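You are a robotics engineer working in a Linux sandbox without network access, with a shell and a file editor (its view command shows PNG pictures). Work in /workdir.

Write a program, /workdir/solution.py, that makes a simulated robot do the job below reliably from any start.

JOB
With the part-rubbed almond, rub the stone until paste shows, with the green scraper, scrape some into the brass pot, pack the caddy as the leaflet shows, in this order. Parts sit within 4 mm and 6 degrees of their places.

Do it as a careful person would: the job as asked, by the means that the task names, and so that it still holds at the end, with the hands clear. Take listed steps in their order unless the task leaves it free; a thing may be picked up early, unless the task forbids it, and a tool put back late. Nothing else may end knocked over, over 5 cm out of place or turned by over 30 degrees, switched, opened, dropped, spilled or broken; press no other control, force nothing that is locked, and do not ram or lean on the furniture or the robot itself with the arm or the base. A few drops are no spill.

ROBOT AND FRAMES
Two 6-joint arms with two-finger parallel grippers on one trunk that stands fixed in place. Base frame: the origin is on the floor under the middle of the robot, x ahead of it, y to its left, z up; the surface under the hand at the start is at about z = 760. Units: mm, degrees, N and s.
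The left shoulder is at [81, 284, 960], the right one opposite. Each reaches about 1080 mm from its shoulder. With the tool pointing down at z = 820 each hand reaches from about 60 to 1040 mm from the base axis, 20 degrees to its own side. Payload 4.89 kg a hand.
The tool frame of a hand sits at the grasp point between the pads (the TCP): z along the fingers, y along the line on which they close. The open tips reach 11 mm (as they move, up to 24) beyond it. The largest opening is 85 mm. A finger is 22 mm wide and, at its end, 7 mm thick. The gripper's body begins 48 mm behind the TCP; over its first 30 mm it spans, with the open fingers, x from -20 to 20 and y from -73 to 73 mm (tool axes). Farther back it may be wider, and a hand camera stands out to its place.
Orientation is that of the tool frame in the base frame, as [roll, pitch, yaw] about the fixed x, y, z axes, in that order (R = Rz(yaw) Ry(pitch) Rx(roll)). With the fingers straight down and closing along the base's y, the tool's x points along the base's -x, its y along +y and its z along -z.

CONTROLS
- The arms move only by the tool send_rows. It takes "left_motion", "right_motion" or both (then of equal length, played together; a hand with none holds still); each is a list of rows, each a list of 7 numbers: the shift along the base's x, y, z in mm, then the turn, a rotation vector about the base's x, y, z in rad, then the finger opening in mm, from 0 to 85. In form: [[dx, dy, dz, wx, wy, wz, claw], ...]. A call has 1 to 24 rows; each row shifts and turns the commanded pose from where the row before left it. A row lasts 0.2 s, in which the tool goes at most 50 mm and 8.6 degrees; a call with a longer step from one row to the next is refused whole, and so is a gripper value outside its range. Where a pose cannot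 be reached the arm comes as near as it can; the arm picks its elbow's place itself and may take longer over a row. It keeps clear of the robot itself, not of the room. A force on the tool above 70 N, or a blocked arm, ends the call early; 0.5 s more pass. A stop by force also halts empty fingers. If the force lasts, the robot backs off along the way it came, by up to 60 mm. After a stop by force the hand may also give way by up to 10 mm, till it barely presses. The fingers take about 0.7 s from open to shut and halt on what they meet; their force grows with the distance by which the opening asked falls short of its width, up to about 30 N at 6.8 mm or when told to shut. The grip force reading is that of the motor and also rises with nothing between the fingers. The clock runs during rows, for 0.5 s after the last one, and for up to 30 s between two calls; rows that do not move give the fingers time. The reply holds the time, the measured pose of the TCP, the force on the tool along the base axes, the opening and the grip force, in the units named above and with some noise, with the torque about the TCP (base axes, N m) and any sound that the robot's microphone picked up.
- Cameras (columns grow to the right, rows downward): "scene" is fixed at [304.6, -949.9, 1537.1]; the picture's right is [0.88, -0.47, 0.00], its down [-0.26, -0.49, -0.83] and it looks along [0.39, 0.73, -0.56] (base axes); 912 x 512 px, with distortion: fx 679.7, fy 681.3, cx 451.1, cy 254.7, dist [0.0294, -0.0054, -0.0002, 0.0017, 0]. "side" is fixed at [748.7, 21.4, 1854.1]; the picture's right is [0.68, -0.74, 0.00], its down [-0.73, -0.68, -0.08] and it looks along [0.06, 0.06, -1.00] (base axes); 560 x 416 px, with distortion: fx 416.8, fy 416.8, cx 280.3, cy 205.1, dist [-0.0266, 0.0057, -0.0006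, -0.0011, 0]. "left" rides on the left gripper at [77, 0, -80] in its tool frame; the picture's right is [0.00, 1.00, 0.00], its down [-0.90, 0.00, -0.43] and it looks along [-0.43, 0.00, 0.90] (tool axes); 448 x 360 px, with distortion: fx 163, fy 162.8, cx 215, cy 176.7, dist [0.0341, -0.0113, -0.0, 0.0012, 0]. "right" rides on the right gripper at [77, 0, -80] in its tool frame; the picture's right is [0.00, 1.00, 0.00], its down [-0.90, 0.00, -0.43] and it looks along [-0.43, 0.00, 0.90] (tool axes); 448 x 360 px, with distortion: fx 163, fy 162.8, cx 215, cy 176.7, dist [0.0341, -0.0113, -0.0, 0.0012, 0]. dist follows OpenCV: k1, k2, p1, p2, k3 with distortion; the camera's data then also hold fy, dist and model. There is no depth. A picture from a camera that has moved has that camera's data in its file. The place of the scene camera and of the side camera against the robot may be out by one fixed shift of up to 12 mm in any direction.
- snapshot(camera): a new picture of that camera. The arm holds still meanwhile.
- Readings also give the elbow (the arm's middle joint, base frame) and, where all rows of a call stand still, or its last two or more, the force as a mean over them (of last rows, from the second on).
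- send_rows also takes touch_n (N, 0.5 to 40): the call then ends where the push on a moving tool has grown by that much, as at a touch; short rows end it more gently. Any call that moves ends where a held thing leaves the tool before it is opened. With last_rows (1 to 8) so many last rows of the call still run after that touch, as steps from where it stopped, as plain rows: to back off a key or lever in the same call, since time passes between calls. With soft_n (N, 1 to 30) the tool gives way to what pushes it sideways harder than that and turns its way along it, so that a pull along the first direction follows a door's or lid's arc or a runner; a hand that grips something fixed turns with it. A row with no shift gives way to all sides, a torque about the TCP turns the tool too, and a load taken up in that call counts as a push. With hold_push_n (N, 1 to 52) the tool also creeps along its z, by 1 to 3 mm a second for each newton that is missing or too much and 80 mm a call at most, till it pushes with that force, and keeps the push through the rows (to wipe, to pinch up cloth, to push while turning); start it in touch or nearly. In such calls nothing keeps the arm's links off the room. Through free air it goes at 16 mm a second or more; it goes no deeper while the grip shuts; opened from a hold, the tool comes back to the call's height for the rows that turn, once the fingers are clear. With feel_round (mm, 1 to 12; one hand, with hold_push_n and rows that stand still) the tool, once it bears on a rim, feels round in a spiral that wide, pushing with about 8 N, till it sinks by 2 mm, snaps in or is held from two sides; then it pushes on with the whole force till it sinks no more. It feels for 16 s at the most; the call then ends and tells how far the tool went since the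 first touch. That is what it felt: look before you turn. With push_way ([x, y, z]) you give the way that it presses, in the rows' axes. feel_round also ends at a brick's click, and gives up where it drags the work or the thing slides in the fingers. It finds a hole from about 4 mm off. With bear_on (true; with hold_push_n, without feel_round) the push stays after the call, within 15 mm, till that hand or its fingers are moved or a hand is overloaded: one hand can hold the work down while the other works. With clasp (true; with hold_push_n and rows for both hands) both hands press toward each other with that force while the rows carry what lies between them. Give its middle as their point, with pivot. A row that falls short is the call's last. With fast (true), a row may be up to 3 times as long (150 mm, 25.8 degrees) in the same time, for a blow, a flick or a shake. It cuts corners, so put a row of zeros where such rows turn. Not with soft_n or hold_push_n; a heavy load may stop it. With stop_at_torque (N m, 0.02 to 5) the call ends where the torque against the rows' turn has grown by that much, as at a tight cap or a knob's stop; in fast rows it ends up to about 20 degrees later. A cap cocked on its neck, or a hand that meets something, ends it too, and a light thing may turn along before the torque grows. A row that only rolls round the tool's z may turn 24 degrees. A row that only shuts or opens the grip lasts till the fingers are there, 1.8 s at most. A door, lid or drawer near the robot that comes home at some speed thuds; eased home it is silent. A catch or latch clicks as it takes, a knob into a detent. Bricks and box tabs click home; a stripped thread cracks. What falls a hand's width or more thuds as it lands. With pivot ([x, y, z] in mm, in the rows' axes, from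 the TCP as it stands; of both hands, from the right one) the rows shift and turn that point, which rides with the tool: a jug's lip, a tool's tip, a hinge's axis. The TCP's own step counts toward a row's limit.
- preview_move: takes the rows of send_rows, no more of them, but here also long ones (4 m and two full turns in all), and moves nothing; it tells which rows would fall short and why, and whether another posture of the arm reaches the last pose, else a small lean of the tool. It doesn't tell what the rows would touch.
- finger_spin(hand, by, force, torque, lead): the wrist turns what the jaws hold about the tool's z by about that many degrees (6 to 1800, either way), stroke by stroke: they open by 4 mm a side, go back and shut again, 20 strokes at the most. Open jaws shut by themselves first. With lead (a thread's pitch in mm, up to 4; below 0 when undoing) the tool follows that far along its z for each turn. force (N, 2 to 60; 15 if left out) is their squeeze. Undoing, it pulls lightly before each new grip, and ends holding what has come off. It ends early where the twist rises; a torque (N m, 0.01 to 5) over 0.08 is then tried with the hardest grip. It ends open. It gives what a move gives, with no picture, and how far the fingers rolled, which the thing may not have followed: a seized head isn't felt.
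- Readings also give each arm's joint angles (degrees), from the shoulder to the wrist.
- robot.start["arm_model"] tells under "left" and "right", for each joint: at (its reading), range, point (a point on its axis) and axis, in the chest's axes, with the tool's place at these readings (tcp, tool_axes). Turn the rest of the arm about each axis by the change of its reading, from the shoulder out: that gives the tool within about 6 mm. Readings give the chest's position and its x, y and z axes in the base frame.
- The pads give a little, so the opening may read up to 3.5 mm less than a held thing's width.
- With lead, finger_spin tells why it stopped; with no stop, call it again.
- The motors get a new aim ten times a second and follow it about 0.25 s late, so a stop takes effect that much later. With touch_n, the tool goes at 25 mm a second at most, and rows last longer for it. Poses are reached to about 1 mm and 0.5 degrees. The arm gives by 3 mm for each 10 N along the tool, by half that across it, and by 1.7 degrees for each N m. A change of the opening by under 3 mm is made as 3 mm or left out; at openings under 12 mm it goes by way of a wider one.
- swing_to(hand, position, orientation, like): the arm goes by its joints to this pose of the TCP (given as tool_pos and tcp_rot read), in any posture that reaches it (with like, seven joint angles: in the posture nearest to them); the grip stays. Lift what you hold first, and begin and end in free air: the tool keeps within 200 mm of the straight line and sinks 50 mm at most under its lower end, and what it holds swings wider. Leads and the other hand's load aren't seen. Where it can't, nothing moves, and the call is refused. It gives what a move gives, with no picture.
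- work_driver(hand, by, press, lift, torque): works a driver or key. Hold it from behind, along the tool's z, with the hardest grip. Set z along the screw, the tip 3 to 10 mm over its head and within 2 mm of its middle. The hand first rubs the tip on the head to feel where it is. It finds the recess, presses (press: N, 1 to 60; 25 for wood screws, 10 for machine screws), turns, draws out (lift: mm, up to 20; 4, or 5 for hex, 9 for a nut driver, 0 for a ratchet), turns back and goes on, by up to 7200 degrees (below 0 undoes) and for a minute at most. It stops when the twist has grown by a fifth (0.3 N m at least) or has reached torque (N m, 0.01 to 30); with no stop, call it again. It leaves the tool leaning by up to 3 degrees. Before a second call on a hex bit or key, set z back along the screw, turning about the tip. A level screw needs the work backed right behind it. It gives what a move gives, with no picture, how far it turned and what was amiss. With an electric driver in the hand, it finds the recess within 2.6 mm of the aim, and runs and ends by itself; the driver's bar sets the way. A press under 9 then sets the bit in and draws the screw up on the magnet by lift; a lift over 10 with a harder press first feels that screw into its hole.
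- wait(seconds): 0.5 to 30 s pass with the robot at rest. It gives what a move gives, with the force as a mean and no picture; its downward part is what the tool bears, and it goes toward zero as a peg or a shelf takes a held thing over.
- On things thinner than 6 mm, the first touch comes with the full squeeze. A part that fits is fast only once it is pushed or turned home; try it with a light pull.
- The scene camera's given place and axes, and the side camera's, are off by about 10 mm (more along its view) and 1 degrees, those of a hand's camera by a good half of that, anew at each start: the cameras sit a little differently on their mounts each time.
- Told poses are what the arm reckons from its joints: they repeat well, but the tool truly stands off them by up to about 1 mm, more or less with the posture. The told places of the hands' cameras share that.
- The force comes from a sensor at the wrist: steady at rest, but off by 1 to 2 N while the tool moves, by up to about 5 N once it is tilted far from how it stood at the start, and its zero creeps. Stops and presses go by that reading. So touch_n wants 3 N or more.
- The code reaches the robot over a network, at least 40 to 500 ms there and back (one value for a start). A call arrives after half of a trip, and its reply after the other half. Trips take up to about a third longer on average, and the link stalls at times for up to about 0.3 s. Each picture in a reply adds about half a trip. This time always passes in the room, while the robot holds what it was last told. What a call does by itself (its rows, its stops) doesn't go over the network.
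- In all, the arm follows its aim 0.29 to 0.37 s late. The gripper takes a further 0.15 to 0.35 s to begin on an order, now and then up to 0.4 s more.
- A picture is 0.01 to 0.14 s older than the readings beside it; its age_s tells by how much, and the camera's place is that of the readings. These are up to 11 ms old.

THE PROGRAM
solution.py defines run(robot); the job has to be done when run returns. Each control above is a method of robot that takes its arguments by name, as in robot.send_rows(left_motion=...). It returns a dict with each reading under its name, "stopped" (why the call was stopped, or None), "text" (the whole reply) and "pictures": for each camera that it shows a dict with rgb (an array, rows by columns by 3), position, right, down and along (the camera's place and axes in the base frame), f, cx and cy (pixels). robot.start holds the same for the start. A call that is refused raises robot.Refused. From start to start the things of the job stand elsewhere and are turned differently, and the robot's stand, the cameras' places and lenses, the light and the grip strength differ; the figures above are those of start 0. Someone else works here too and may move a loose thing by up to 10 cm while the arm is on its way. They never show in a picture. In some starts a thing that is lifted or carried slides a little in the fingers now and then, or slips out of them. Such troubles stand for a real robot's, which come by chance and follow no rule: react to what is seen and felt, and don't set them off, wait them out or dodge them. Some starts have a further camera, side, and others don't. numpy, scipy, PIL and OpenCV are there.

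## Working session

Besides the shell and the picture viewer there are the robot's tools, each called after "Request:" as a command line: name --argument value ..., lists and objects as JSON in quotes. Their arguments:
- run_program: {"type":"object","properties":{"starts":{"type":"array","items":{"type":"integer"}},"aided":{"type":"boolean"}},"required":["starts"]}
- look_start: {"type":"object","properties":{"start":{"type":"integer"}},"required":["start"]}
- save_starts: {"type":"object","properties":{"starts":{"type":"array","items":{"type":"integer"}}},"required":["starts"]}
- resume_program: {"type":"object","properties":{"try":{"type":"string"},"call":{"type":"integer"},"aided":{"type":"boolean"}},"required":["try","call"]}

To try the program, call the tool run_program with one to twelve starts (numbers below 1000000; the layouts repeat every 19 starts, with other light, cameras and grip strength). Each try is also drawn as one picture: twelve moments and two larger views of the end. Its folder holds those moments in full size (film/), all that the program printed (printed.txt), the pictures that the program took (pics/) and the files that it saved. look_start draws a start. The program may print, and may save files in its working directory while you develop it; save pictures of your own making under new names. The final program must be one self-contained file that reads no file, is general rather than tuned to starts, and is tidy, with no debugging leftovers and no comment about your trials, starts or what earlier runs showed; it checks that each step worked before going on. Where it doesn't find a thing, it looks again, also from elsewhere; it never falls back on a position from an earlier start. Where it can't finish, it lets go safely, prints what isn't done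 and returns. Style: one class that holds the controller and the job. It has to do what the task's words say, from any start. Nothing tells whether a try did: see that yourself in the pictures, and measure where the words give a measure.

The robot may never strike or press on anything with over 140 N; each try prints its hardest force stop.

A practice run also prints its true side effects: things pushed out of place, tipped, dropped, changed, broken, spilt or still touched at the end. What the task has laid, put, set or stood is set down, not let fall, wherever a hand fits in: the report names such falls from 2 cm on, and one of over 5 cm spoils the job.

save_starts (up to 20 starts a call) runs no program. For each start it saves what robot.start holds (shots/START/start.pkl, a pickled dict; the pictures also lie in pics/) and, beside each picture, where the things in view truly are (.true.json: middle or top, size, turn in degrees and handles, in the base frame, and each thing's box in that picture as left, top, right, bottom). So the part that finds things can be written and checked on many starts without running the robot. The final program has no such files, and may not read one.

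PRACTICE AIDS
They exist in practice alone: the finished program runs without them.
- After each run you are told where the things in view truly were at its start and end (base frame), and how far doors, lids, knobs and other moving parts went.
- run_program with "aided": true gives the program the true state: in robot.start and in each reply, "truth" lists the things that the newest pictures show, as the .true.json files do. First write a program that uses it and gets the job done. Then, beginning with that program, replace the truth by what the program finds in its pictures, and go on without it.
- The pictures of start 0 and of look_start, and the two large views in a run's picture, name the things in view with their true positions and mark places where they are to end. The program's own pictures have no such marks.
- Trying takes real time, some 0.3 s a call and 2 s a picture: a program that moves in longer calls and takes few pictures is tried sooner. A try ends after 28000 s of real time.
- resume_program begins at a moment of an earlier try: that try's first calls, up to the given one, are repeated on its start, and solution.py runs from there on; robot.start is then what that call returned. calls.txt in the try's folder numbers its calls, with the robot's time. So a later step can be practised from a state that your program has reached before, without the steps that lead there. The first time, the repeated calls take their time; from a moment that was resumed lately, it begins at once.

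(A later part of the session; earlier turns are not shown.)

```bash
cd /workdir && cat src/a_base.py
```

```text
"""Rubs the almond to paste on the stone, scrapes paste into the pot and packs the caddy.

Poses are 4 x 4 matrices in the base frame; lengths are in mm, angles in degrees.
A thing's own frame lies in the middle of its underside, with x along its length.
"""
from types import SimpleNamespace

import cv2
import numpy as np
from scipy import ndimage
from scipy.optimize import least_squares
from scipy.spatial.transform import Rotation

TABLE_Z, BOARD_Z, STONE_Z, POT_FLOOR_Z = 760.0, 770.0, 775.2, 764.0
SIDE = {"left": 1, "right": -1}
OTHER = {"left": "right", "right": "left"}
CAMERA = np.array([77.0, 0.0, -80.0])


# ------------------------------------------------------------------ geometry

def turn(axis, angle):
    return Rotation.from_euler(axis, angle, degrees=True).as_matrix()


def frame(axes, origin):
    pose = np.eye(4)
    pose[:3, :3], pose[:3, 3] = axes, origin
    return pose


def level(xy, z, yaw=0.0):
    return frame(turn("z", yaw), [xy[0], xy[1], z])


def moved(pose, shift):
    return frame(pose[:3, :3], pose[:3, 3] + shift)


def raised(pose, height):
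    return moved(pose, [0.0, 0.0, height])


def apply(pose, points):
    return np.asarray(points, float) @ pose[:3, :3].T + pose[:3, 3]


def way(angle):
    return np.array([np.cos(np.radians(angle)), np.sin(np.radians(angle)), 0.0])


def bearing(vector):
    return np.degrees(np.arctan2(vector[1], vector[0]))


def wrap(angle, period=360.0):
    return (angle + period / 2) % period - period / 2


def apart(a, b):
    """Horizontal distance between two poses."""
    return np.linalg.norm(a[:2, 3] - b[:2, 3])


# ------------------------------------------------------------------ arm and hand

def tool_pose(point, heading, lean=0.0, at=(0.0, 0.0, 0.0)):
    """The pose that puts the tool's point `at` on `point`. The camera faces along `heading`,
    and the fingers point down and by `lean` toward `heading`."""
    axes = turn("z", heading) @ np.diag([-1.0, 1.0, -1.0]) @ turn("y", -lean)
    return frame(axes, np.asarray(point, float) - axes @ at)


def tip_length(gap):
    """How far the fingertips reach beyond the TCP at this opening."""
    return np.sqrt(57.5 ** 2 - (gap / 2 - 5.5) ** 2) - 33.2


def shoulder(hand):
    return np.array([60.0, 420.0 * SIDE[hand], 960.0])


def outward(hand, point):
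    return bearing(np.asarray(point)[:2] - shoulder(hand)[:2])


def arm_plane(hand, pose):
    """Bearing of the arm's upright plane, the direction of the wrist link and its inner end."""
    wrist = pose[:3, 3] - 242.0 * pose[:3, 2] - shoulder(hand)
    plane = bearing(wrist) + SIDE[hand] * np.degrees(np.arcsin(127.0 / max(np.hypot(*wrist[:2]), 127.0)))
    link = np.cross(pose[:3, 2], way(plane + 90))
    link /= np.linalg.norm(link)
    return plane, link, wrist - 100.0 * link + 127.0 * SIDE[hand] * way(plane + 90)


def reaches(hand, *poses):
    for pose in poses:
        _, link, inner = arm_plane(hand, pose)
        if not 280 < np.linalg.norm(inner) < 811 or link @ pose[:3, 0] > np.cos(np.radians(14)):
            return False
    return True


def heading_and_tilt(hand, pose):
    """The heading is counted so that the way between two of them never crosses the wrist's stop."""
    axis = np.cross([0.0, 0.0, -1.0], pose[:3, 2])
    tilt = axis / max(np.linalg.norm(axis), 1e-9) * np.arctan2(np.linalg.norm(axis), -pose[2, 2])
    upright = Rotation.from_rotvec(-tilt).as_matrix()
    middle = bearing(upright @ arm_plane(hand, pose)[1])
    return middle + wrap(bearing(upright @ -pose[:3, 0]) - middle), tilt


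def path_steps(hand, poses, pace):
    """Shifts and turns of at most `pace` mm and 8 degrees that lead through the poses."""
    steps = []
    for start, goal in zip(poses, poses[1:]):
        (heading0, tilt0), (heading1, tilt1) = heading_and_tilt(hand, start), heading_and_tilt(hand, goal)
        shift = goal[:3, 3] - start[:3, 3]
        angle = abs(heading1 - heading0) + np.degrees(np.linalg.norm(tilt1 - tilt0))
        count = int(max(np.linalg.norm(shift) / pace, angle / 8)) + 1
        turns = [Rotation.from_rotvec(tilt0 + (tilt1 - tilt0) * t)
                 * Rotation.from_euler("z", heading0 + (heading1 - heading0) * t, degrees=True)
                 for t in np.linspace(0, 1, count + 1)]
        steps += [np.r_[shift / count, (after * before.inv()).as_rotvec()] for before, after in zip(turns, turns[1:])]
    return steps


def hand_balls(pose, gap):
    """Centres and radii of balls that cover a hand, its camera and its wrist."""
    balls = [(x, side * (gap / 2 + y), z, r) for side in (-1, 1)
             for x, y, z, r in ((-6, 4, 19, 6), (6, 4, 19, 6), (0, 6, 0, 13), (0, 16, -28, 19))]
    balls += [(0, -32, -60, 27), (0, 32, -60, 27), (0, 0, -100, 42), (0, 0, -150, 42), (0, 0, -200, 45),
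              (0, 0, -245, 60), (77, 0, -88, 30)]
    balls = np.array(balls, float)
    return apply(pose, balls[:, :3]), balls[:, 3]


def clearance(one, other):
    gaps = np.linalg.norm(one[0][:, None] - other[0][None], axis=2) - one[1][:, None] - other[1][None]
    return gaps.min()


# ------------------------------------------------------------------ the things

def prism(stations, bottom, top):
    """Corners of an upright prism; stations are (x, half width)."""
    return np.array([(x, side * y, z) for x, y in stations for side in (-1, 1) for z in (bottom, top)], float)


def disc(radius, bottom, top):
    return np.array([radius * way(a) + [0, 0, z] for a in range(0, 360, 8) for z in (bottom, top)])


def spindle(stations, middle, squash=1.0, boxy=1.0):
    """Points on a rounded body along x; stations are (x, half width)."""
    ring = np.array([way(a)[:2] for a in range(0, 360, 15)])
    ring = np.sign(ring) * np.abs(ring) ** boxy
    return np.array([(x, r * c, max(middle + squash * r * s, 0.0)) for x, r in stations for c, s in ring])


def oval(length, width):
    angles = np.radians(np.arange(0, 181, 12))
    return list(zip(length / 2 * np.cos(angles), width / 2 * np.sin(angles)))


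def kind(hue, solids, period, **more):
    """hue: log(R/G) and log(G/B) against the table's; period: the turn after which it looks the same."""
    points = np.vstack(solids)
    return SimpleNamespace(hue=np.array(hue), solids=solids, period=period, height=points[:, 2].max(),
                           radius=np.hypot(points[:, 0], points[:, 1]).max(), **more)


# width: between the pads; hold: where along its length it is gripped; tips: the fingertips' height on it;
# slot: its place in the caddy's frame; wall: how far it sinks into that place. In the leaflet's order.
PARTS = {
    "pot": kind((0.36, 1.2), [np.vstack([disc(25.5, 23, 25), disc(21, 0, 1)])], 0,
                width=52, hold=0, tips=12.5, slot=(108, 12, 10), wall=9),
    "lid": kind((0.31, 1.05), [disc(26.4, 4.5, 6), disc(7, 6, 26)], 0,
                width=14, hold=0, tips=14, slot=(108, 12, 32), wall=5),
    "nutmeg": kind((0.35, 0.43), [spindle(oval(25.5, 19.5), 8, 0.93)], 180,
                   width=19.5, hold=0, tips=3.8, slot=(40, 28, 10), wall=4),
    "turmeric": kind((0.38, 0.95), [spindle([(-27, 1.5), (-25, 4.6), (-17, 6.8), (14, 6.7), (22, 5.2), (27, 1.8)],
                                            6.5)], 180,
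                     width=14, hold=0, tips=1.8, slot=(4, -37, 10), wall=6),
    "sandalwood": kind((0.31, 0.58), [spindle([(-42.7, 6.6), (-38, 8), (-24, 9.1), (24, 9.1), (38, 8), (42.7, 6.6)],
                                              8.5, 0.93, 0.5)], 180,
                       width=18.5, hold=0, tips=2, slot=(-96, -37, 10), wall=6),
    "scraper": kind((-0.76, 0.63), [prism([(-60, 6.9), (12, 6.9)], 0, 13.7),
                                    prism([(12, 7), (28, 10), (60, 10)], 0, 1.5)], 360,
                    width=14, hold=-8, tips=1.8, slot=(-78, 2, 10), wall=6),
    "spatula": kind((0.5, 0.0), [prism([(-63, 5.3), (22, 5.3)], 0, 7.5),
                                 prism([(22, 5.3), (39, 11.5), (57, 11.5), (61, 9.5), (63, 5.5)], 0, 2)], 360,
                    width=11, hold=-8, tips=1.5, slot=(-75, 41, 10), wall=6),
}
ALMOND = kind((0.62, 0.8), [spindle(oval(23.3, 11.4), 3.5, 0.6)], 180)
CADDY = kind((0.44, 0.55), [prism([(-149.3, 59.4), (149.3, 59.4)], 0, 10)], 180)
# The caddy's lettering: middle of the ink, length, and the part that covers it.
LABELS = [((-77.1, 40.8), 56, "spatula"), ((-78.1, 2.0), 56, "scraper"), ((-97.6, -37.7), 47, "sandalwood"),
          ((4.2, -37.4), 53, "turmeric"), ((40.1, 1.9), 43, None), ((107.9, -25.9), 36, None)]
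TABLE_HUE, STONE_HUE = np.zeros(2), np.array([0.1, 0.4])


# ------------------------------------------------------------------ pictures

def hue_of(rgb):
    log = np.log(np.maximum(rgb, 0) + 0.025)
    return np.stack([log[..., 0] - log[..., 1], log[..., 1] - log[..., 2]], axis=-1)


def make_view(picture, mount):
    """A picture scaled so that the table is (1, 1, 1), with its camera's data."""
    rgb = np.asarray(picture["rgb"], np.float32)
    told = frame(np.transpose([picture[k] for k in ("right", "down", "along")]), picture["position"])
    lens = np.array([[picture["f"], 0, picture["cx"]], [0, picture.get("fy", picture["f"]), picture["cy"]], [0, 0, 1]])
    view = SimpleNamespace(rgb=rgb, told=told, pose=remount(told, mount), lens=lens,
                           dist=np.array(picture.get("dist", np.zeros(5)), float))
    colours = sample(view, grid(level((780, np.clip(told[1, 3], -300, 300)), TABLE_Z), 240, 300, 6)).reshape(-1, 3)
    colours = colours[colours.min(axis=1) > 50]
    hues, middle, table = hue_of(colours / 160), np.array([-0.1, -0.15]), np.array([155.0, 172.0, 200.0])
    for window in (0.16, 0.12, 0.1):
        near = np.linalg.norm(hues - middle, axis=1) < window
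        if near.sum() > 20:
            middle, table = np.median(hues[near], axis=0), np.median(colours[near], axis=0)
    view.rgb = (rgb / table).astype(np.float32)
    return view


def remount(told, mount):
    return told @ frame(Rotation.from_rotvec(np.radians(mount[3:])).as_matrix(), mount[:3])


def grid(pose, half_x, half_y, step):
    x, y = np.meshgrid(step * np.arange(-round(half_x / step), round(half_x / step) + 1),
                       step * np.arange(-round(half_y / step), round(half_y / step) + 1))
    return apply(pose, np.dstack([x, y, np.zeros_like(x)]))


def sample(view, points):
    """The colours seen at a two-dimensional array of points; black outside the picture."""
    local = apply(np.linalg.inv(view.pose), points)
    x, y = (local[..., i] / np.maximum(local[..., 2], 1e-3) for i in (0, 1))
    k1, k2, p1, p2, k3 = view.dist
    r2 = x * x + y * y
    gain = 1 + r2 * (k1 + r2 * (k2 + r2 * k3))
    column = view.lens[0, 0] * (x * gain + 2 * p1 * x * y + p2 * (r2 + 2 * x * x)) + view.lens[0, 2]
    row = view.lens[1, 1] * (y * gain + p1 * (r2 + 2 * y * y) + 2 * p2 * x * y) + view.lens[1, 2]
    column, row = (np.where(r2 < 3.5, v, -9).astype(np.float32) for v in (column, row))
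    return cv2.remap(view.rgb, column, row, cv2.INTER_LINEAR)


def along_ray(eye, points, z):
    """Where the rays from the eye through the points meet the height z."""
    return eye + (points - eye) * ((z - eye[2]) / (points[..., 2] - eye[2]))[..., None]


def likeness(rgb, hue):
    """From 0 to 1: how well colours agree with a hue, which blur may have thinned with the table's."""
    size = np.linalg.norm(hue)
    seen = hue_of(rgb)
    along, across = seen @ hue / size, seen @ [-hue[1], hue[0]] / size
    miss = along - np.clip(along, 0.62 * size, 1.25 * size)
    return np.exp(-0.5 * ((miss / (0.12 * size)) ** 2 + (across / (0.03 + 0.07 * size)) ** 2)).astype(np.float32)


def is_table(rgb):
    return (np.linalg.norm(hue_of(rgb), axis=-1) < 0.13) & (rgb.min(axis=-1) > 0.4)


def spot(view, thing, centre, half_x, half_y, step, count=3):
    """Rough poses, best first, at which a patch of the thing's colour and shape lies round `centre`."""
    points = grid(raised(centre, 0.6 * thing.height), half_x, half_y, step)
    like = likeness(sample(view, points), thing.hue)
    rim = max(2, round(5 / step))
    half = int(thing.radius / step) + rim + 2
    yaws = np.arange(0, thing.period or 1, np.clip(round(90 * step / thing.radius), 3, 15))
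    best, best_yaw = np.zeros_like(like), np.zeros_like(like)
    for yaw in yaws:
        shape = np.zeros((2 * half + 1,) * 2, np.uint8)
        for solid in thing.solids:
            corners = (solid @ turn("z", yaw).T)[:, :2] / step + half
            cv2.fillConvexPoly(shape, cv2.convexHull(np.int32(np.round(corners * 8))), 1, shift=3)
        border = cv2.dilate(shape, cv2.getStructuringElement(cv2.MORPH_ELLIPSE, (2 * rim + 1,) * 2)) - shape
        score = cv2.filter2D(like, -1, np.float32(shape / shape.sum() - border / border.sum()),
                             borderType=cv2.BORDER_CONSTANT)
        best_yaw[score > best] = yaw
        best = np.maximum(best, score)
    found = []
    while len(found) < count and best.max() > 0.22:
        peak = np.unravel_index(best.argmax(), best.shape)
        found.append(level(points[peak], centre[2, 3], bearing(centre[:, 0]) + float(best_yaw[peak])))
        best[np.linalg.norm(points - points[peak], axis=2) < max(thing.radius, 20)] = 0
    return found


def outline(eye, thing, pose):
    """Points on the thing's silhouette, cast onto the level of its middle, and their outward normals."""
    z = pose[2, 3] + thing.height / 2
    hulls = [cv2.convexHull(np.float32(along_ray(eye, apply(pose, solid), z)[:, :2]))[:, 0] for solid in thing.solids]
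    points, normals = [], []
    for hull in hulls:
        sides = np.roll(hull, -1, axis=0) - hull
        lengths = np.linalg.norm(sides, axis=1)
        ends = np.cumsum(lengths)
        for run in np.arange(0.3, ends[-1], thing.radius / 30 + 0.7):
            i = np.searchsorted(ends, run)
            point = hull[i] + sides[i] * (1 - (ends[i] - run) / lengths[i])
            if all(other is hull or cv2.pointPolygonTest(other, tuple(map(float, point)), True) < -1.5
                   for other in hulls):
                points.append([*point, z])
                normals.append([sides[i, 1] / lengths[i], -sides[i, 0] / lengths[i], 0])
    return np.array(points), np.array(normals)


def edge_offsets(view, points, normals, hue, ground, span):
    """How far along each normal the thing's hue gives way to the ground's; NaN where it does not."""
    steps = np.arange(-span - 3, span + 3.01, 0.25)
    rgb = sample(view, points[:, None] + normals[:, None] * steps[:, None])
    share = (hue_of(rgb) - ground) @ (hue - ground) / np.sum((hue - ground) ** 2)
    clipped = ndimage.uniform_filter1d(np.clip(share, 0, 1), 7, axis=1)
    at = 12 + (clipped[:, 6:-18] - clipped[:, 18:-6]).argmax(axis=1)
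    lines, window = np.arange(len(points))[:, None], at[:, None] + np.arange(-12, 13)
    share, rgb = share[lines, window], rgb[lines, window]
    inner, outer = share[:, :6].mean(axis=1), share[:, -6:].mean(axis=1)
    filled = np.clip((share - outer[:, None]) / np.maximum(inner - outer, 0.1)[:, None], 0.15, 0.85)
    offsets = steps[at] + 0.25 * ((filled - 0.5) / 0.7).sum(axis=1)
    clear = (inner - outer > 0.45) & (inner > 0.55) & (rgb[:, -6:].max(axis=2).min(axis=1) > 0.22)
    clear &= np.linalg.norm(hue_of(rgb[:, -4:].mean(axis=1)) - ground, axis=1) < 0.1 + 0.12 * np.linalg.norm(hue)
    return np.where(clear, offsets, np.nan)


def fit(view, thing, pose, grounds=(TABLE_HUE,), spans=(6, 3, 2)):
    """Refines a pose on the silhouette. Gives the pose, the share of the outline that agrees with it,
    and by how much the silhouette is larger than it should be."""
    for span in spans:
        points, normals = outline(view.pose[:3, 3], thing, pose)
        offsets = np.full(len(points), np.nan)
        for ground in grounds:
            offsets = np.where(np.isnan(offsets), edge_offsets(view, points, normals, thing.hue, ground, span), offsets)
        seen = np.isfinite(offsets)
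        if seen.sum() < 8:
            return pose, 0.0, 0.0
        arms, normals, offsets = points[seen] - pose[:3, 3], normals[seen], offsets[seen]
        axes = turn("z", bearing(pose[:, 0]))
        slopes = np.c_[normals @ axes[:, :2], np.cross(arms, normals)[:, 2] / thing.radius, np.ones(len(arms))]
        stiffness = np.diag([0.02, 0.02, 0.02 if thing.period else 1e6, 0.02])
        weights = np.ones(len(arms))
        for scale in (2.0, 1.5, 1.0, 0.7, 0.5, 0.5):
            weighted = slopes.T * weights
            change = np.linalg.solve(weighted @ slopes + stiffness, weighted @ offsets)
            misses = offsets - slopes @ change
            weights = 1 / (1 + (misses / scale) ** 2)
        pose = frame(turn("z", np.degrees(change[2] / thing.radius)) @ pose[:3, :3],
                     pose[:3, 3] + axes[:, :2] @ change[:2])
    return pose, np.sum(np.abs(misses) < 1.0) / len(seen), change[3]


def measure(view, thing, centre, half, grounds=(TABLE_HUE,), least=0.55):
    """The pose of the thing within `half` of `centre` in a near picture, or None."""
    best, most = None, least
    for rough in spot(view, thing, centre, half + thing.radius, half + thing.radius, 1 if thing.radius < 20 else 2):
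        for flip in (0, 180) if thing.period == 360 else (0,):
            pose, agrees, larger = fit(view, thing, rough @ level((0, 0), 0, flip), grounds)
            if agrees > most and -1.3 < larger < 1.1:
                best, most = pose, agrees
    return best


def find_labels(view, caddy, covered=(), margin=3.5):
    """The caddy's labels that are wholly in view: their number and their direction in the camera's frame."""
    found = []
    for number, (middle, length, cover) in enumerate(LABELS):
        place, whole = caddy @ level(middle, BOARD_Z - TABLE_Z), cover not in covered
        for extra in (margin, margin, margin, 3.5, 3.5):
            points = grid(place, length / 2 + extra, 4.5 + extra, 0.5)
            rgb = sample(view, points) + 0.01
            wood = (rgb[..., 0] > 1.28 * rgb[..., 2]) & (rgb[..., 0] > 1.05 * rgb[..., 1])
            pale = rgb[..., 2] / rgb[..., 0]
            ink = np.clip(pale - np.percentile(pale, 30) - 0.025, 0, None) * wood
            whole = whole and ink.mean() > 0.01
            if whole:
                place = frame(place[:3, :3], np.tensordot(ink, points, 2) / ink.sum())
        if whole and wood.mean() > 0.99 and ink.mean() > 0.03:
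            found.append((number, apply(np.linalg.inv(view.pose), place[:3, 3])))
    return found


def label_misses(camera, labels, caddy):
    """Weighted misses of seen labels from their places; along a word its middle is less sure."""
    misses = []
    for number, ray in labels:
        seen = apply(np.linalg.inv(caddy), along_ray(camera[:3, 3], apply(camera, ray), BOARD_Z))
        misses += list((seen[:2] - LABELS[number][0]) / [1.5 if LABELS[number][2] == "turmeric" else 0.6, 0.25])
    return misses


def find_caddy(view, centre, half_x, half_y, covered=()):
    """The caddy's pose from its outline, turned so that its lettering fits; None if it is not in view."""
    for rough in spot(view, CADDY, centre, half_x, half_y, 5):
        pose, agrees, _ = fit(view, CADDY, rough, spans=(12, 8, 8))
        ink = []
        for turned in (pose, pose @ level((0, 0), 0, 180)):
            patches = [sample(view, grid(turned @ level(middle, 10), length / 2, 7, 1)) + 0.01
                       for middle, length, cover in LABELS if cover not in covered]
            pale = np.concatenate([(rgb[..., 2] / rgb[..., 0]).ravel() for rgb in patches])
            ink.append((np.mean(np.clip(pale - 0.38, 0, 0.2) * (pale < 0.72)), turned))
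        if agrees > 0.15 and max(ink[0][0], ink[1][0]) > 0.012:
            return max(ink, key=lambda pair: pair[0])[1]
    return None


def refine_caddy(view, caddy, covered):
    """The caddy's exact pose from its outline and lettering in a near picture, or None if it is not there."""
    edged, agrees, _ = fit(view, CADDY, caddy, spans=(8, 3, 2))
    labels = find_labels(view, edged, covered, 7)
    if agrees < 0.2 or not labels:
        return None

    def misses(change):
        return np.r_[label_misses(view.pose, labels, edged @ level(change[:2], 0, change[2])),
                     change / [2.0, 0.6, 0.15]]

    solved = least_squares(misses, np.zeros(3), loss="soft_l1")
    return edged @ level(solved.x[:2], 0, solved.x[2]) if np.median(np.abs(solved.fun)) < 2 else None


def stone_like(rgb):
    hue = hue_of(rgb)
    return (hue[..., 1] > 0.11) & (hue[..., 0] > -0.08) & (rgb[..., 1] > 0.42)


def find_stone(view, centre, half_x, half_y):
    """The middle of the pale stone with its olive patch in the dark plate, or None."""
    step = 3
    points = grid(level(centre[:2, 3], STONE_Z), half_x, half_y, step)
    rgb = sample(view, points)
    hue = hue_of(rgb)
    olive = (hue[..., 1] > 0.32) & (hue[..., 1] < 0.8) & (np.abs(hue[..., 0] - 0.13) < 0.09)
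    dark = (rgb[..., 1] > 0) & (rgb[..., 1] < 0.55) & (np.linalg.norm(hue, axis=2) < 0.35)
    radius = np.linalg.norm(grid(np.eye(4), 90, 90, step), axis=2)
    shares = [cv2.filter2D(np.float32(mask), -1, np.float32(zone / zone.sum()), borderType=cv2.BORDER_CONSTANT)
              for mask, zone in ((stone_like(rgb) | olive, radius < 54), (dark, (radius > 66) & (radius < 82)),
                                 (olive, radius < 54))]
    score = shares[0] * shares[1] * np.clip(shares[2] / 0.12, 0, 1)
    if score.max() < 0.3:
        return None
    middle = points[np.unravel_index(score.argmax(), score.shape)]
    solid = ndimage.binary_opening(ndimage.binary_fill_holes(stone_like(rgb) | olive), iterations=3)
    for _ in range(3):
        middle = points[solid & (np.linalg.norm(points - middle, axis=2) < 66)].mean(axis=0)
    return level(middle, STONE_Z)
```

```bash
cd /workdir && cat src/b_job.py | head -420
```

```text
# ------------------------------------------------------------------ the job

NEST_GAP = 8.5          # the almond wedges between fingertips this far apart
RUB_FORCE = 4.5
RUBS = 12
RUB_SWING = 15.0
BLADE_EDGE = (60.0, 0.0, 0.0)
WORK_AREA = level((760, -80), TABLE_Z)


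class Job:
    """Controller and job. A step that goes wrong raises RuntimeError and is tried again."""

    def __init__(self, robot):
        self.robot = robot
        self.readings = robot.start
        self.claw = {hand: 85.0 for hand in SIDE}
        self.mount = {hand: np.zeros(6) for hand in SIDE}
        self.held = {hand: None for hand in SIDE}       # (name, tool pose in the part's frame)
        self.steadying = None
        self.places = {}
        self.packed = []
        self.rubs_left = RUBS
        self.wide_views = [make_view(picture, np.zeros(6)) for picture in robot.start["pictures"].values()]

    def run(self):
        steps = [("find the caddy", self.survey), ("rub the stone", self.rub), ("scrape paste into the pot", self.fill_pot)]
        steps += [("pack the " + name, lambda name=name: self.pack(name)) for name in PARTS]
        while steps and self.attempt(*steps[0]):
            steps.pop(0)
        self.clear_hands()
        print("Not done: " + ", ".join(words for words, _ in steps) if steps else "Done.")

    def attempt(self, words, step):
        for _ in range(6):
            try:
                step()
                return True
            except (RuntimeError, self.robot.Refused) as trouble:
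                print(f"Trying to {words}: {trouble}")
                self.clear_hands()
        return False

    def clear_hands(self):
        """Sets down what is held and takes both hands out of the way."""
        for hand in sorted(SIDE, key=lambda hand: self.held[hand] is not None):
            for _ in range(3):
                try:
                    if self.held[hand]:
                        self.set_down(hand)
                    self.park(hand)
                    break
                except (RuntimeError, self.robot.Refused) as trouble:
                    print(f"Clearing the {hand} hand: {trouble}")

    # -------------------------------------------------------------- moving

    def pose(self, hand):
        return frame(turn("xyz", self.readings[hand + "_tcp_rot"]), self.readings[hand + "_tool_pos"])

    def gap(self, hand):
        return self.readings[hand + "_finger_gap"]

    def force(self, hand):
        return np.array(self.readings[hand + "_wrist_force"])

    def send(self, hand, steps, **options):
        """Plays the steps and tells why they were stopped, if they were."""
        for first in range(0, len(steps), 24):
            rows = [[*map(float, np.r_[step, 0, 0, 0][:6]), float(self.claw[hand])] for step in steps[first:first + 24]]
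            self.readings = self.robot.send_rows(**{hand + "_motion": rows}, **options)
            stopped = self.readings["stopped"]
            if self.held[hand] and self.gap(hand) < PARTS[self.held[hand][0]].width - 6:
                name, self.held[hand] = self.held[hand][0], None
                self.places[name] = level(self.pose(hand)[:2, 3], TABLE_Z)
                raise RuntimeError(f"the {name} slipped out of the fingers")
            if stopped:
                return stopped
        return None

    def move(self, hand, *goals, pace=45):
        goals = list(goals)
        for _ in range(3):
            stopped = self.send(hand, path_steps(hand, [self.pose(hand)] + goals, pace))
            if not stopped:
                return
            if "left the tool" not in stopped:
                break
        raise RuntimeError(stopped)

    def settle(self, hand, goal):
        """Takes out what is left of the way to a pose."""
        for _ in range(2):
            off = np.linalg.inv(goal) @ self.pose(hand)
            if apart(goal, self.pose(hand)) > 0.5 or Rotation.from_matrix(off[:3, :3]).magnitude() > 0.007:
                self.move(hand, goal)

    def feel(self, hand, goal, pace=2.0):
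        """Moves slowly toward the goal and tells whether something was touched on the way."""
        return bool(self.send(hand, path_steps(hand, [self.pose(hand), goal], pace), touch_n=3))

    def grip(self, hand, opening, wait=1):
        self.claw[hand] = opening
        self.send(hand, [np.zeros(6)] * wait)

    def lowest(self, hand, pose):
        """Height of the lowest point of the fingers and of what they hold."""
        points = np.array([[-11, 0, 24], [11, 0, 24]], float)
        if self.held[hand]:
            name, grip = self.held[hand]
            points = np.vstack([points, apply(np.linalg.inv(grip), np.vstack(PARTS[name].solids))])
        return apply(pose, points)[:, 2].min()

    def clear_height(self, hand, *poses):
        """A height that is free along the way through these poses; things are carried no higher than they must be."""
        if not self.held[hand]:
            return TABLE_Z + 70
        way_points = np.linspace(poses[0][:2, 3], poses[-1][:2, 3], 30)
        if "pot" in self.packed and np.linalg.norm(way_points - self.places["pot"][:2, 3], axis=1).min() < 110:
            return TABLE_Z + (68 if "lid" in self.packed else 46)
        return TABLE_Z + 42

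    def travel(self, hand, goal, opening=None):
        """Goes up, across and down to the goal, after the other hand has made way."""
        if self.steadying != OTHER[hand]:
            self.park(OTHER[hand])
        self.cross(hand, goal, opening)

    def cross(self, hand, goal, opening=None, height=None):
        start = self.pose(hand)
        height = height or self.clear_height(hand, start, goal)
        over = [raised(pose, height - self.lowest(hand, pose)) for pose in (start, goal)
                if self.lowest(hand, pose) < height - 2]
        if self.lowest(hand, start) < height - 15:
            self.move(hand, over.pop(0), pace=15)
        if opening is not None:
            self.claw[hand] = opening
        self.move(hand, *over, *over[-1:], goal, pace=30 if self.held[hand] else 45)

    def park(self, hand):
        if self.steadying == hand:
            self.steadying = None
        rest = tool_pose((470, 590 * SIDE[hand], 1000), 0)
        if apart(self.pose(hand), rest) > 30:
            self.cross(hand, rest, None if self.held[hand] else 85)

    # -------------------------------------------------------------- looking

    def snap(self, camera):
        picture = self.robot.snapshot(camera=camera)["pictures"][camera]
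        return make_view(picture, self.mount.get(camera, np.zeros(6)))

    def look(self, hand, point, heading, height=175, aside=0.0):
        """A picture of a point on the table from as nearly above it as the arm allows."""
        eye = np.array([point[0], point[1], TABLE_Z + height])
        poses = [tool_pose(eye - short * way(heading + swing), heading + swing, lean, CAMERA + [0, aside, 0])
                 for short, lean in ((18, 0), (60, 0), (100, 12), (140, 25))
                 for swing in (0, 30, -30, 60, -60, 90, -90, 120, -120, 150, -150, 180)]
        pose = next((pose for pose in poses if reaches(hand, pose)), None)
        if pose is None:
            raise RuntimeError("a thing lies out of reach")
        self.travel(hand, raised(pose, max(0, self.clear_height(hand, pose) - self.lowest(hand, pose))),
                    None if self.held[hand] else 85)
        return self.snap(hand)

    def nearer_hand(self, pose):
        busy = [hand for hand in SIDE if self.held[hand]]
        return busy[0] if busy else "left" if pose[1, 3] > 0 else "right"

    def overviews(self):
        """The wide pictures at hand, then new ones from more and more places."""
        yield from list(self.wide_views)
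        self.wide_views = []
        for x, y in ((600, -250), (600, 200), (760, -150), (740, 350), (480, -550), (450, 450), (720, -600), (450, -50)):
            hand = self.nearer_hand(level((x, y), TABLE_Z))
            pose = tool_pose((x, y, TABLE_Z + 320), 0, 20 if x > 700 else 5, CAMERA)
            if reaches(hand, pose):
                self.park(OTHER[hand])
                self.travel(hand, pose, None if self.held[hand] else 85)
                self.wide_views.append(self.snap(hand))
                yield self.wide_views[-1]
        yield self.snap("scene")

    def search(self, name, rough, near):
        """Looks closely where a thing was last seen, then wherever a wide picture hints at it."""
        def guesses():
            yield from [self.places[name]] if name in self.places else []
            for view in self.overviews():
                yield from (guess for guess in rough(view) if guess is not None)

        tried = []
        for guess in guesses():
            distance = np.linalg.norm(guess[:2, 3] - shoulder(self.nearer_hand(guess))[:2])
            if 330 < distance < 1090 and all(apart(guess, other) > 45 for other in tried):
                tried.append(guess)
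                found = near(guess)
                if found is not None and apart(found, guess) > 30:
                    found = near(found)
                if found is not None:
                    self.places[name] = found
                    return found
        raise RuntimeError(f"the {name} is nowhere to be seen")

    def survey(self):
        self.locate_caddy()
        for hand in SIDE:
            self.calibrate(hand)

    def locate_caddy(self):
        def near(guess):
            across = wrap(bearing(guess[:, 0]) + 90, 180)
            view = self.look(self.nearer_hand(guess), guess[:3, 3], across, 250)
            return find_caddy(view, level(guess[:2, 3], TABLE_Z), 300, 300, self.packed)

        return self.search("caddy", lambda view: [find_caddy(view, WORK_AREA, 360, 680, self.packed)], near)

    def calibrate(self, hand):
        """Finds how the hand's camera sits on its mount, from the caddy's lettering seen from four sides."""
        caddy = self.places["caddy"]
        across = wrap(bearing(caddy[:, 0]) + 90, 180)
        stands = ((across, 0), (across + 90, 60), (across + 25, 0), (across - 90, 60))
        views = [self.look(hand, caddy[:3, 3] - back * way(heading), heading) for heading, back in stands]
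        told, mount, shift = [view.told for view in views], np.zeros(6), np.zeros(3)

        def misses(values):
            pose = caddy @ level(values[6:8], 0, values[8])
            return np.concatenate([values[:6] / [5, 5, 8, 0.6, 0.6, 0.6]]
                                  + [label_misses(remount(camera, values[:6]), seen, pose)
                                     for camera, seen in zip(told, labels)])

        for rough in (True, False, False):
            labels = []
            for view in views:
                view.pose, pose = remount(view.told, mount), caddy @ level(shift[:2], 0, shift[2])
                if rough:
                    pose = fit(view, CADDY, pose, spans=(20, 10, 8))[0]
                labels.append(find_labels(view, pose, self.packed, 10 if rough else 5))
            solved = least_squares(misses, np.r_[mount, shift], loss="soft_l1")
            mount, shift = solved.x[:6], solved.x[6:]
        if sum(len(seen) >= 3 for seen in labels) < 3 or np.percentile(np.abs(solved.fun), 85) > 3:
            raise RuntimeError("the caddy's lettering does not agree between the pictures")
        self.mount[hand], self.places["caddy"] = mount, caddy @ level(shift[:2], 0, shift[2])

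    def see_caddy(self, hand, name, heading, aside):
        """A near picture of a part's place; brings the caddy's pose up to date."""
        for _ in range(3):
            view = self.look(hand, self.slot(name)[:3, 3], heading, 165, aside)
            caddy = refine_caddy(view, self.places["caddy"], self.packed)
            if caddy is not None and apart(caddy, self.places["caddy"]) < 12:
                self.places["caddy"] = caddy
                return view
            self.locate_caddy()
            aside = -aside
        raise RuntimeError("the caddy cannot be made out")

    def slot(self, name):
        x, y, z = PARTS[name].slot
        return self.places["caddy"] @ level((x, y), z)

    def locate(self, name, planner):
        """The exact pose of a loose part, seen by the hand that `planner` would take it with."""
        part = PARTS[name]

        def near(guess):
            hand, grip = planner(guess) or (self.nearer_hand(guess), tool_pose(np.zeros(3), 0))
            view = self.look(hand, guess[:3, 3], heading_and_tilt(hand, guess @ grip)[0], 175,
                             45 if self.held[hand] else 0)
            found = measure(view, part, level(guess[:2, 3], TABLE_Z), 110)
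            if found is not None and part.period == 180:
                found = level(found[:2, 3], found[2, 3], wrap(bearing(found[:, 0]), 180))
            return found

        return self.search(name, lambda view: spot(view, part, WORK_AREA, 340, 660, 2.5), near)

    def locate_stone(self):
        """Finds the stone, and the almond on it."""
        def near(guess):
            hand = self.nearer_hand(guess)
            view = self.look(hand, guess[:3, 3], outward(hand, guess[:3, 3]), 190, 85 if self.held[hand] else 0)
            stone = find_stone(view, guess, 200, 200)
            almond = None if stone is None else measure(view, ALMOND, stone, 50, (STONE_HUE,))
            self.places["almond"] = almond
            return None if almond is None else stone

        return self.search("stone", lambda view: [find_stone(view, WORK_AREA, 400, 660)], near)

    # -------------------------------------------------------------- taking and setting down

    def plan_grip(self, name, pose, goal=None, hands=tuple(SIDE), headings=(0, 180)):
        """The hand and grip, as upright and easy as can be, that reach a part and its goal; or None."""
        part, options = PARTS[name], []
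        ends = [pose] if goal is None else [pose, goal if part.period else frame(pose[:3, :3], goal[:3, 3])]
        for lean in (0, 8, -8, 16, -16):
            tips = (part.hold, 0, part.tips + 11 * abs(np.sin(np.radians(lean))))
            for hand in hands:
                for heading in headings if part.period else range(0, 360, 15):
                    grip = tool_pose(tips, heading, lean, (0, 0, tip_length(part.width)))
                    poses = [raised(end @ grip, height) for end in ends for height in (0, 70)]
                    if reaches(hand, *poses):
                        twist = max(abs(heading_and_tilt(hand, each)[0]) for each in poses)
                        stretch = max(np.linalg.norm(arm_plane(hand, each)[2]) for each in poses)
                        options.append((stretch + 0.5 * twist + 40 * abs(lean), hand, grip))
        return min(options, key=lambda option: option[0])[1:] if options else None

    def pick(self, name, planner):
        """Takes a part from where it lies and tells which hand has it."""
        part = PARTS[name]
        pose = self.locate(name, planner)
        plan = planner(pose)
        if plan is None:
            raise RuntimeError(f"the {name} lies out of reach")
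        hand, grip = plan
        over = raised(pose @ grip, part.height - part.tips + 8)
        self.travel(hand, over, part.width + 14)
        self.settle(hand, over)
        self.snap(hand)
        if self.feel(hand, pose @ grip, 4) and self.pose(hand)[2, 3] > (pose @ grip)[2, 3] + 2.5:
            raise RuntimeError(f"the fingers met something above the {name}")
        self.grip(hand, 0)
        if abs(self.gap(hand) - part.width) > 4:
            self.grip(hand, part.width + 14)
            raise RuntimeError(f"the fingers did not close on the {name}")
        lying = np.linalg.inv(self.pose(hand)) @ pose
        inside = np.linalg.inv(grip)
        inside[[0, 2], 3] = lying[[0, 2], 3]
        self.held[hand] = (name, np.linalg.inv(inside))
        return hand

    def lower(self, hand, goal, rise):
        """Lowers the held part from `rise` above the goal until it bears; tells how high above it that is."""
        pose = goal @ self.held[hand][1]
        self.settle(hand, raised(pose, rise))
        self.feel(hand, raised(self.pose(hand), -rise - 6))
        return self.pose(hand)[2, 3] - pose[2, 3]

    def let_go(self, hand):
        (name, grip), self.held[hand] = self.held[hand], None
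        lying = self.pose(hand) @ np.linalg.inv(grip)
        self.places[name] = level(lying[:2, 3], lying[2, 3], bearing(lying[:, 0]))
        self.grip(hand, PARTS[name].width + 9)
        self.move(hand, raised(self.pose(hand), 30), pace=10)

    def set_down(self, hand):
        """Lays the held part back on the table."""
        name, grip = self.held[hand]
        goal = level(self.places[name][:2, 3], TABLE_Z, bearing(self.places[name][:, 0]))
        self.travel(hand, raised(goal @ grip, 25))
        self.lower(hand, goal, 25)
        self.let_go(hand)

    # -------------------------------------------------------------- rubbing

    def patch(self):
        """The middle of the part of the stone that is rubbed."""
        return self.places["stone"][:3, 3] + [-5, 0, 0]

    def steady(self, hand, working, gap):
        """Holds the stone down with the fingertips, as far as can be from the other hand's poses."""
        stone, options = self.places["stone"][:3, 3], []
        busy = [hand_balls(pose, gap) for pose in working] + [(self.places["almond"][None, :3, 3], np.array([8.0]))]
        for place in range(60, 181, 10):
            for side in range(80, 161, 10):
                pose = tool_pose(stone + 41 * way(place * SIDE[hand]), side * SIDE[hand] + 180, 41, (11, 0, 24.3))
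                if reaches(hand, pose, raised(pose, 50)):
                    room = min(clearance(hand_balls(pose, 14), balls) for balls in busy)
                    options.append((room - 0.02 * abs(place - side), pose))
        if not options:
            raise RuntimeError("the stone lies out of reach")
        pose = max(options, key=lambda option: option[0])[1]
        self.cross(hand, raised(pose, 12), 14)
        if not self.feel(hand, raised(pose, -6), 3) or abs(self.pose(hand)[2, 3] - pose[2, 3]) > 4:
            raise RuntimeError("the fingertips did not come down on the stone")
        self.send(hand, [np.zeros(6)] * 6, hold_push_n=11, push_way=[0, 0, -1], bear_on=True)
        self.steadying = hand

    @staticmethod
    def nest(hand, almond, lean):
        """The pose in which the almond sits between the fingertips: at their middle, or at their low corners."""
        ahead = outward(hand, almond[:3, 3])
        heading = ahead + wrap(bearing(almond[:, 0]) - ahead, 180)
        return tool_pose(almond[:3, 3] + [0, 0, 2.5], heading, lean, (11 if lean else 1, 0, 24.2))

    def least_lean(self, hand, *almonds):
        """The least lean with which this hand can rub the almond at these poses."""
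        for lean in (0, 9, 12, 15, 18, 21, 24, 27, 30, 33):
            poses = [self.nest(hand, almond, lean) for almond in almonds]
            if all(reaches(hand, raised(pose, 40), *(moved(pose, side * 14 * pose[:3, 1]) for side in (-1, 1)))
                   for pose in poses):
                return lean
        return np.inf

    def see_almond(self, hand, lean):
        self.cross(hand, raised(self.nest(hand, self.places["almond"], lean), 40), NEST_GAP + 8, TABLE_Z + 25)
        almond = measure(self.snap(hand), ALMOND, level(self.places["almond"][:2, 3], STONE_Z), 40, (STONE_HUE,))
        if almond is None or apart(almond, self.places["stone"]) > 58:
            raise RuntimeError("the almond is not where it was")
        self.places["almond"] = almond
        return almond

    def rub(self):
        """Brings the almond to the middle of the stone, rubs it there and leaves it aside."""
        self.locate_stone()
        work = {hand: level(self.patch(), STONE_Z, outward(hand, self.patch()) - 10 * SIDE[hand]) for hand in SIDE}
        leans = {hand: self.least_lean(hand, self.places["almond"], work[hand]) for hand in ("right", "left")}
        hand = min(leans, key=leans.get)
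        lean, work = leans[hand], work[hand]
        if lean == np.inf:
            raise RuntimeError("the almond lies out of reach")
        self.travel(hand, raised(self.nest(hand, self.places["almond"], lean), 40), NEST_GAP + 8)
        face = self.feel_stone(hand, self.nest(hand, self.see_almond(hand, lean), lean))
        self.shift_almond(hand, face, work)
        lean = self.least_lean(hand, self.places["almond"], work)
        nest = self.nest(hand, work, lean)
        self.move(hand, raised(moved(nest, -80 * way(outward(hand, work[:3, 3]))), 70))
        self.steady(OTHER[hand], [moved(nest, side * RUB_SWING * nest[:3, 1]) for side in (-1, 1)], NEST_GAP)
        self.see_almond(hand, lean)
        for _ in range(self.rubs_left):
            rubbed = self.drag_almond(hand, lean, face, work, min(self.rubs_left, 6))
```

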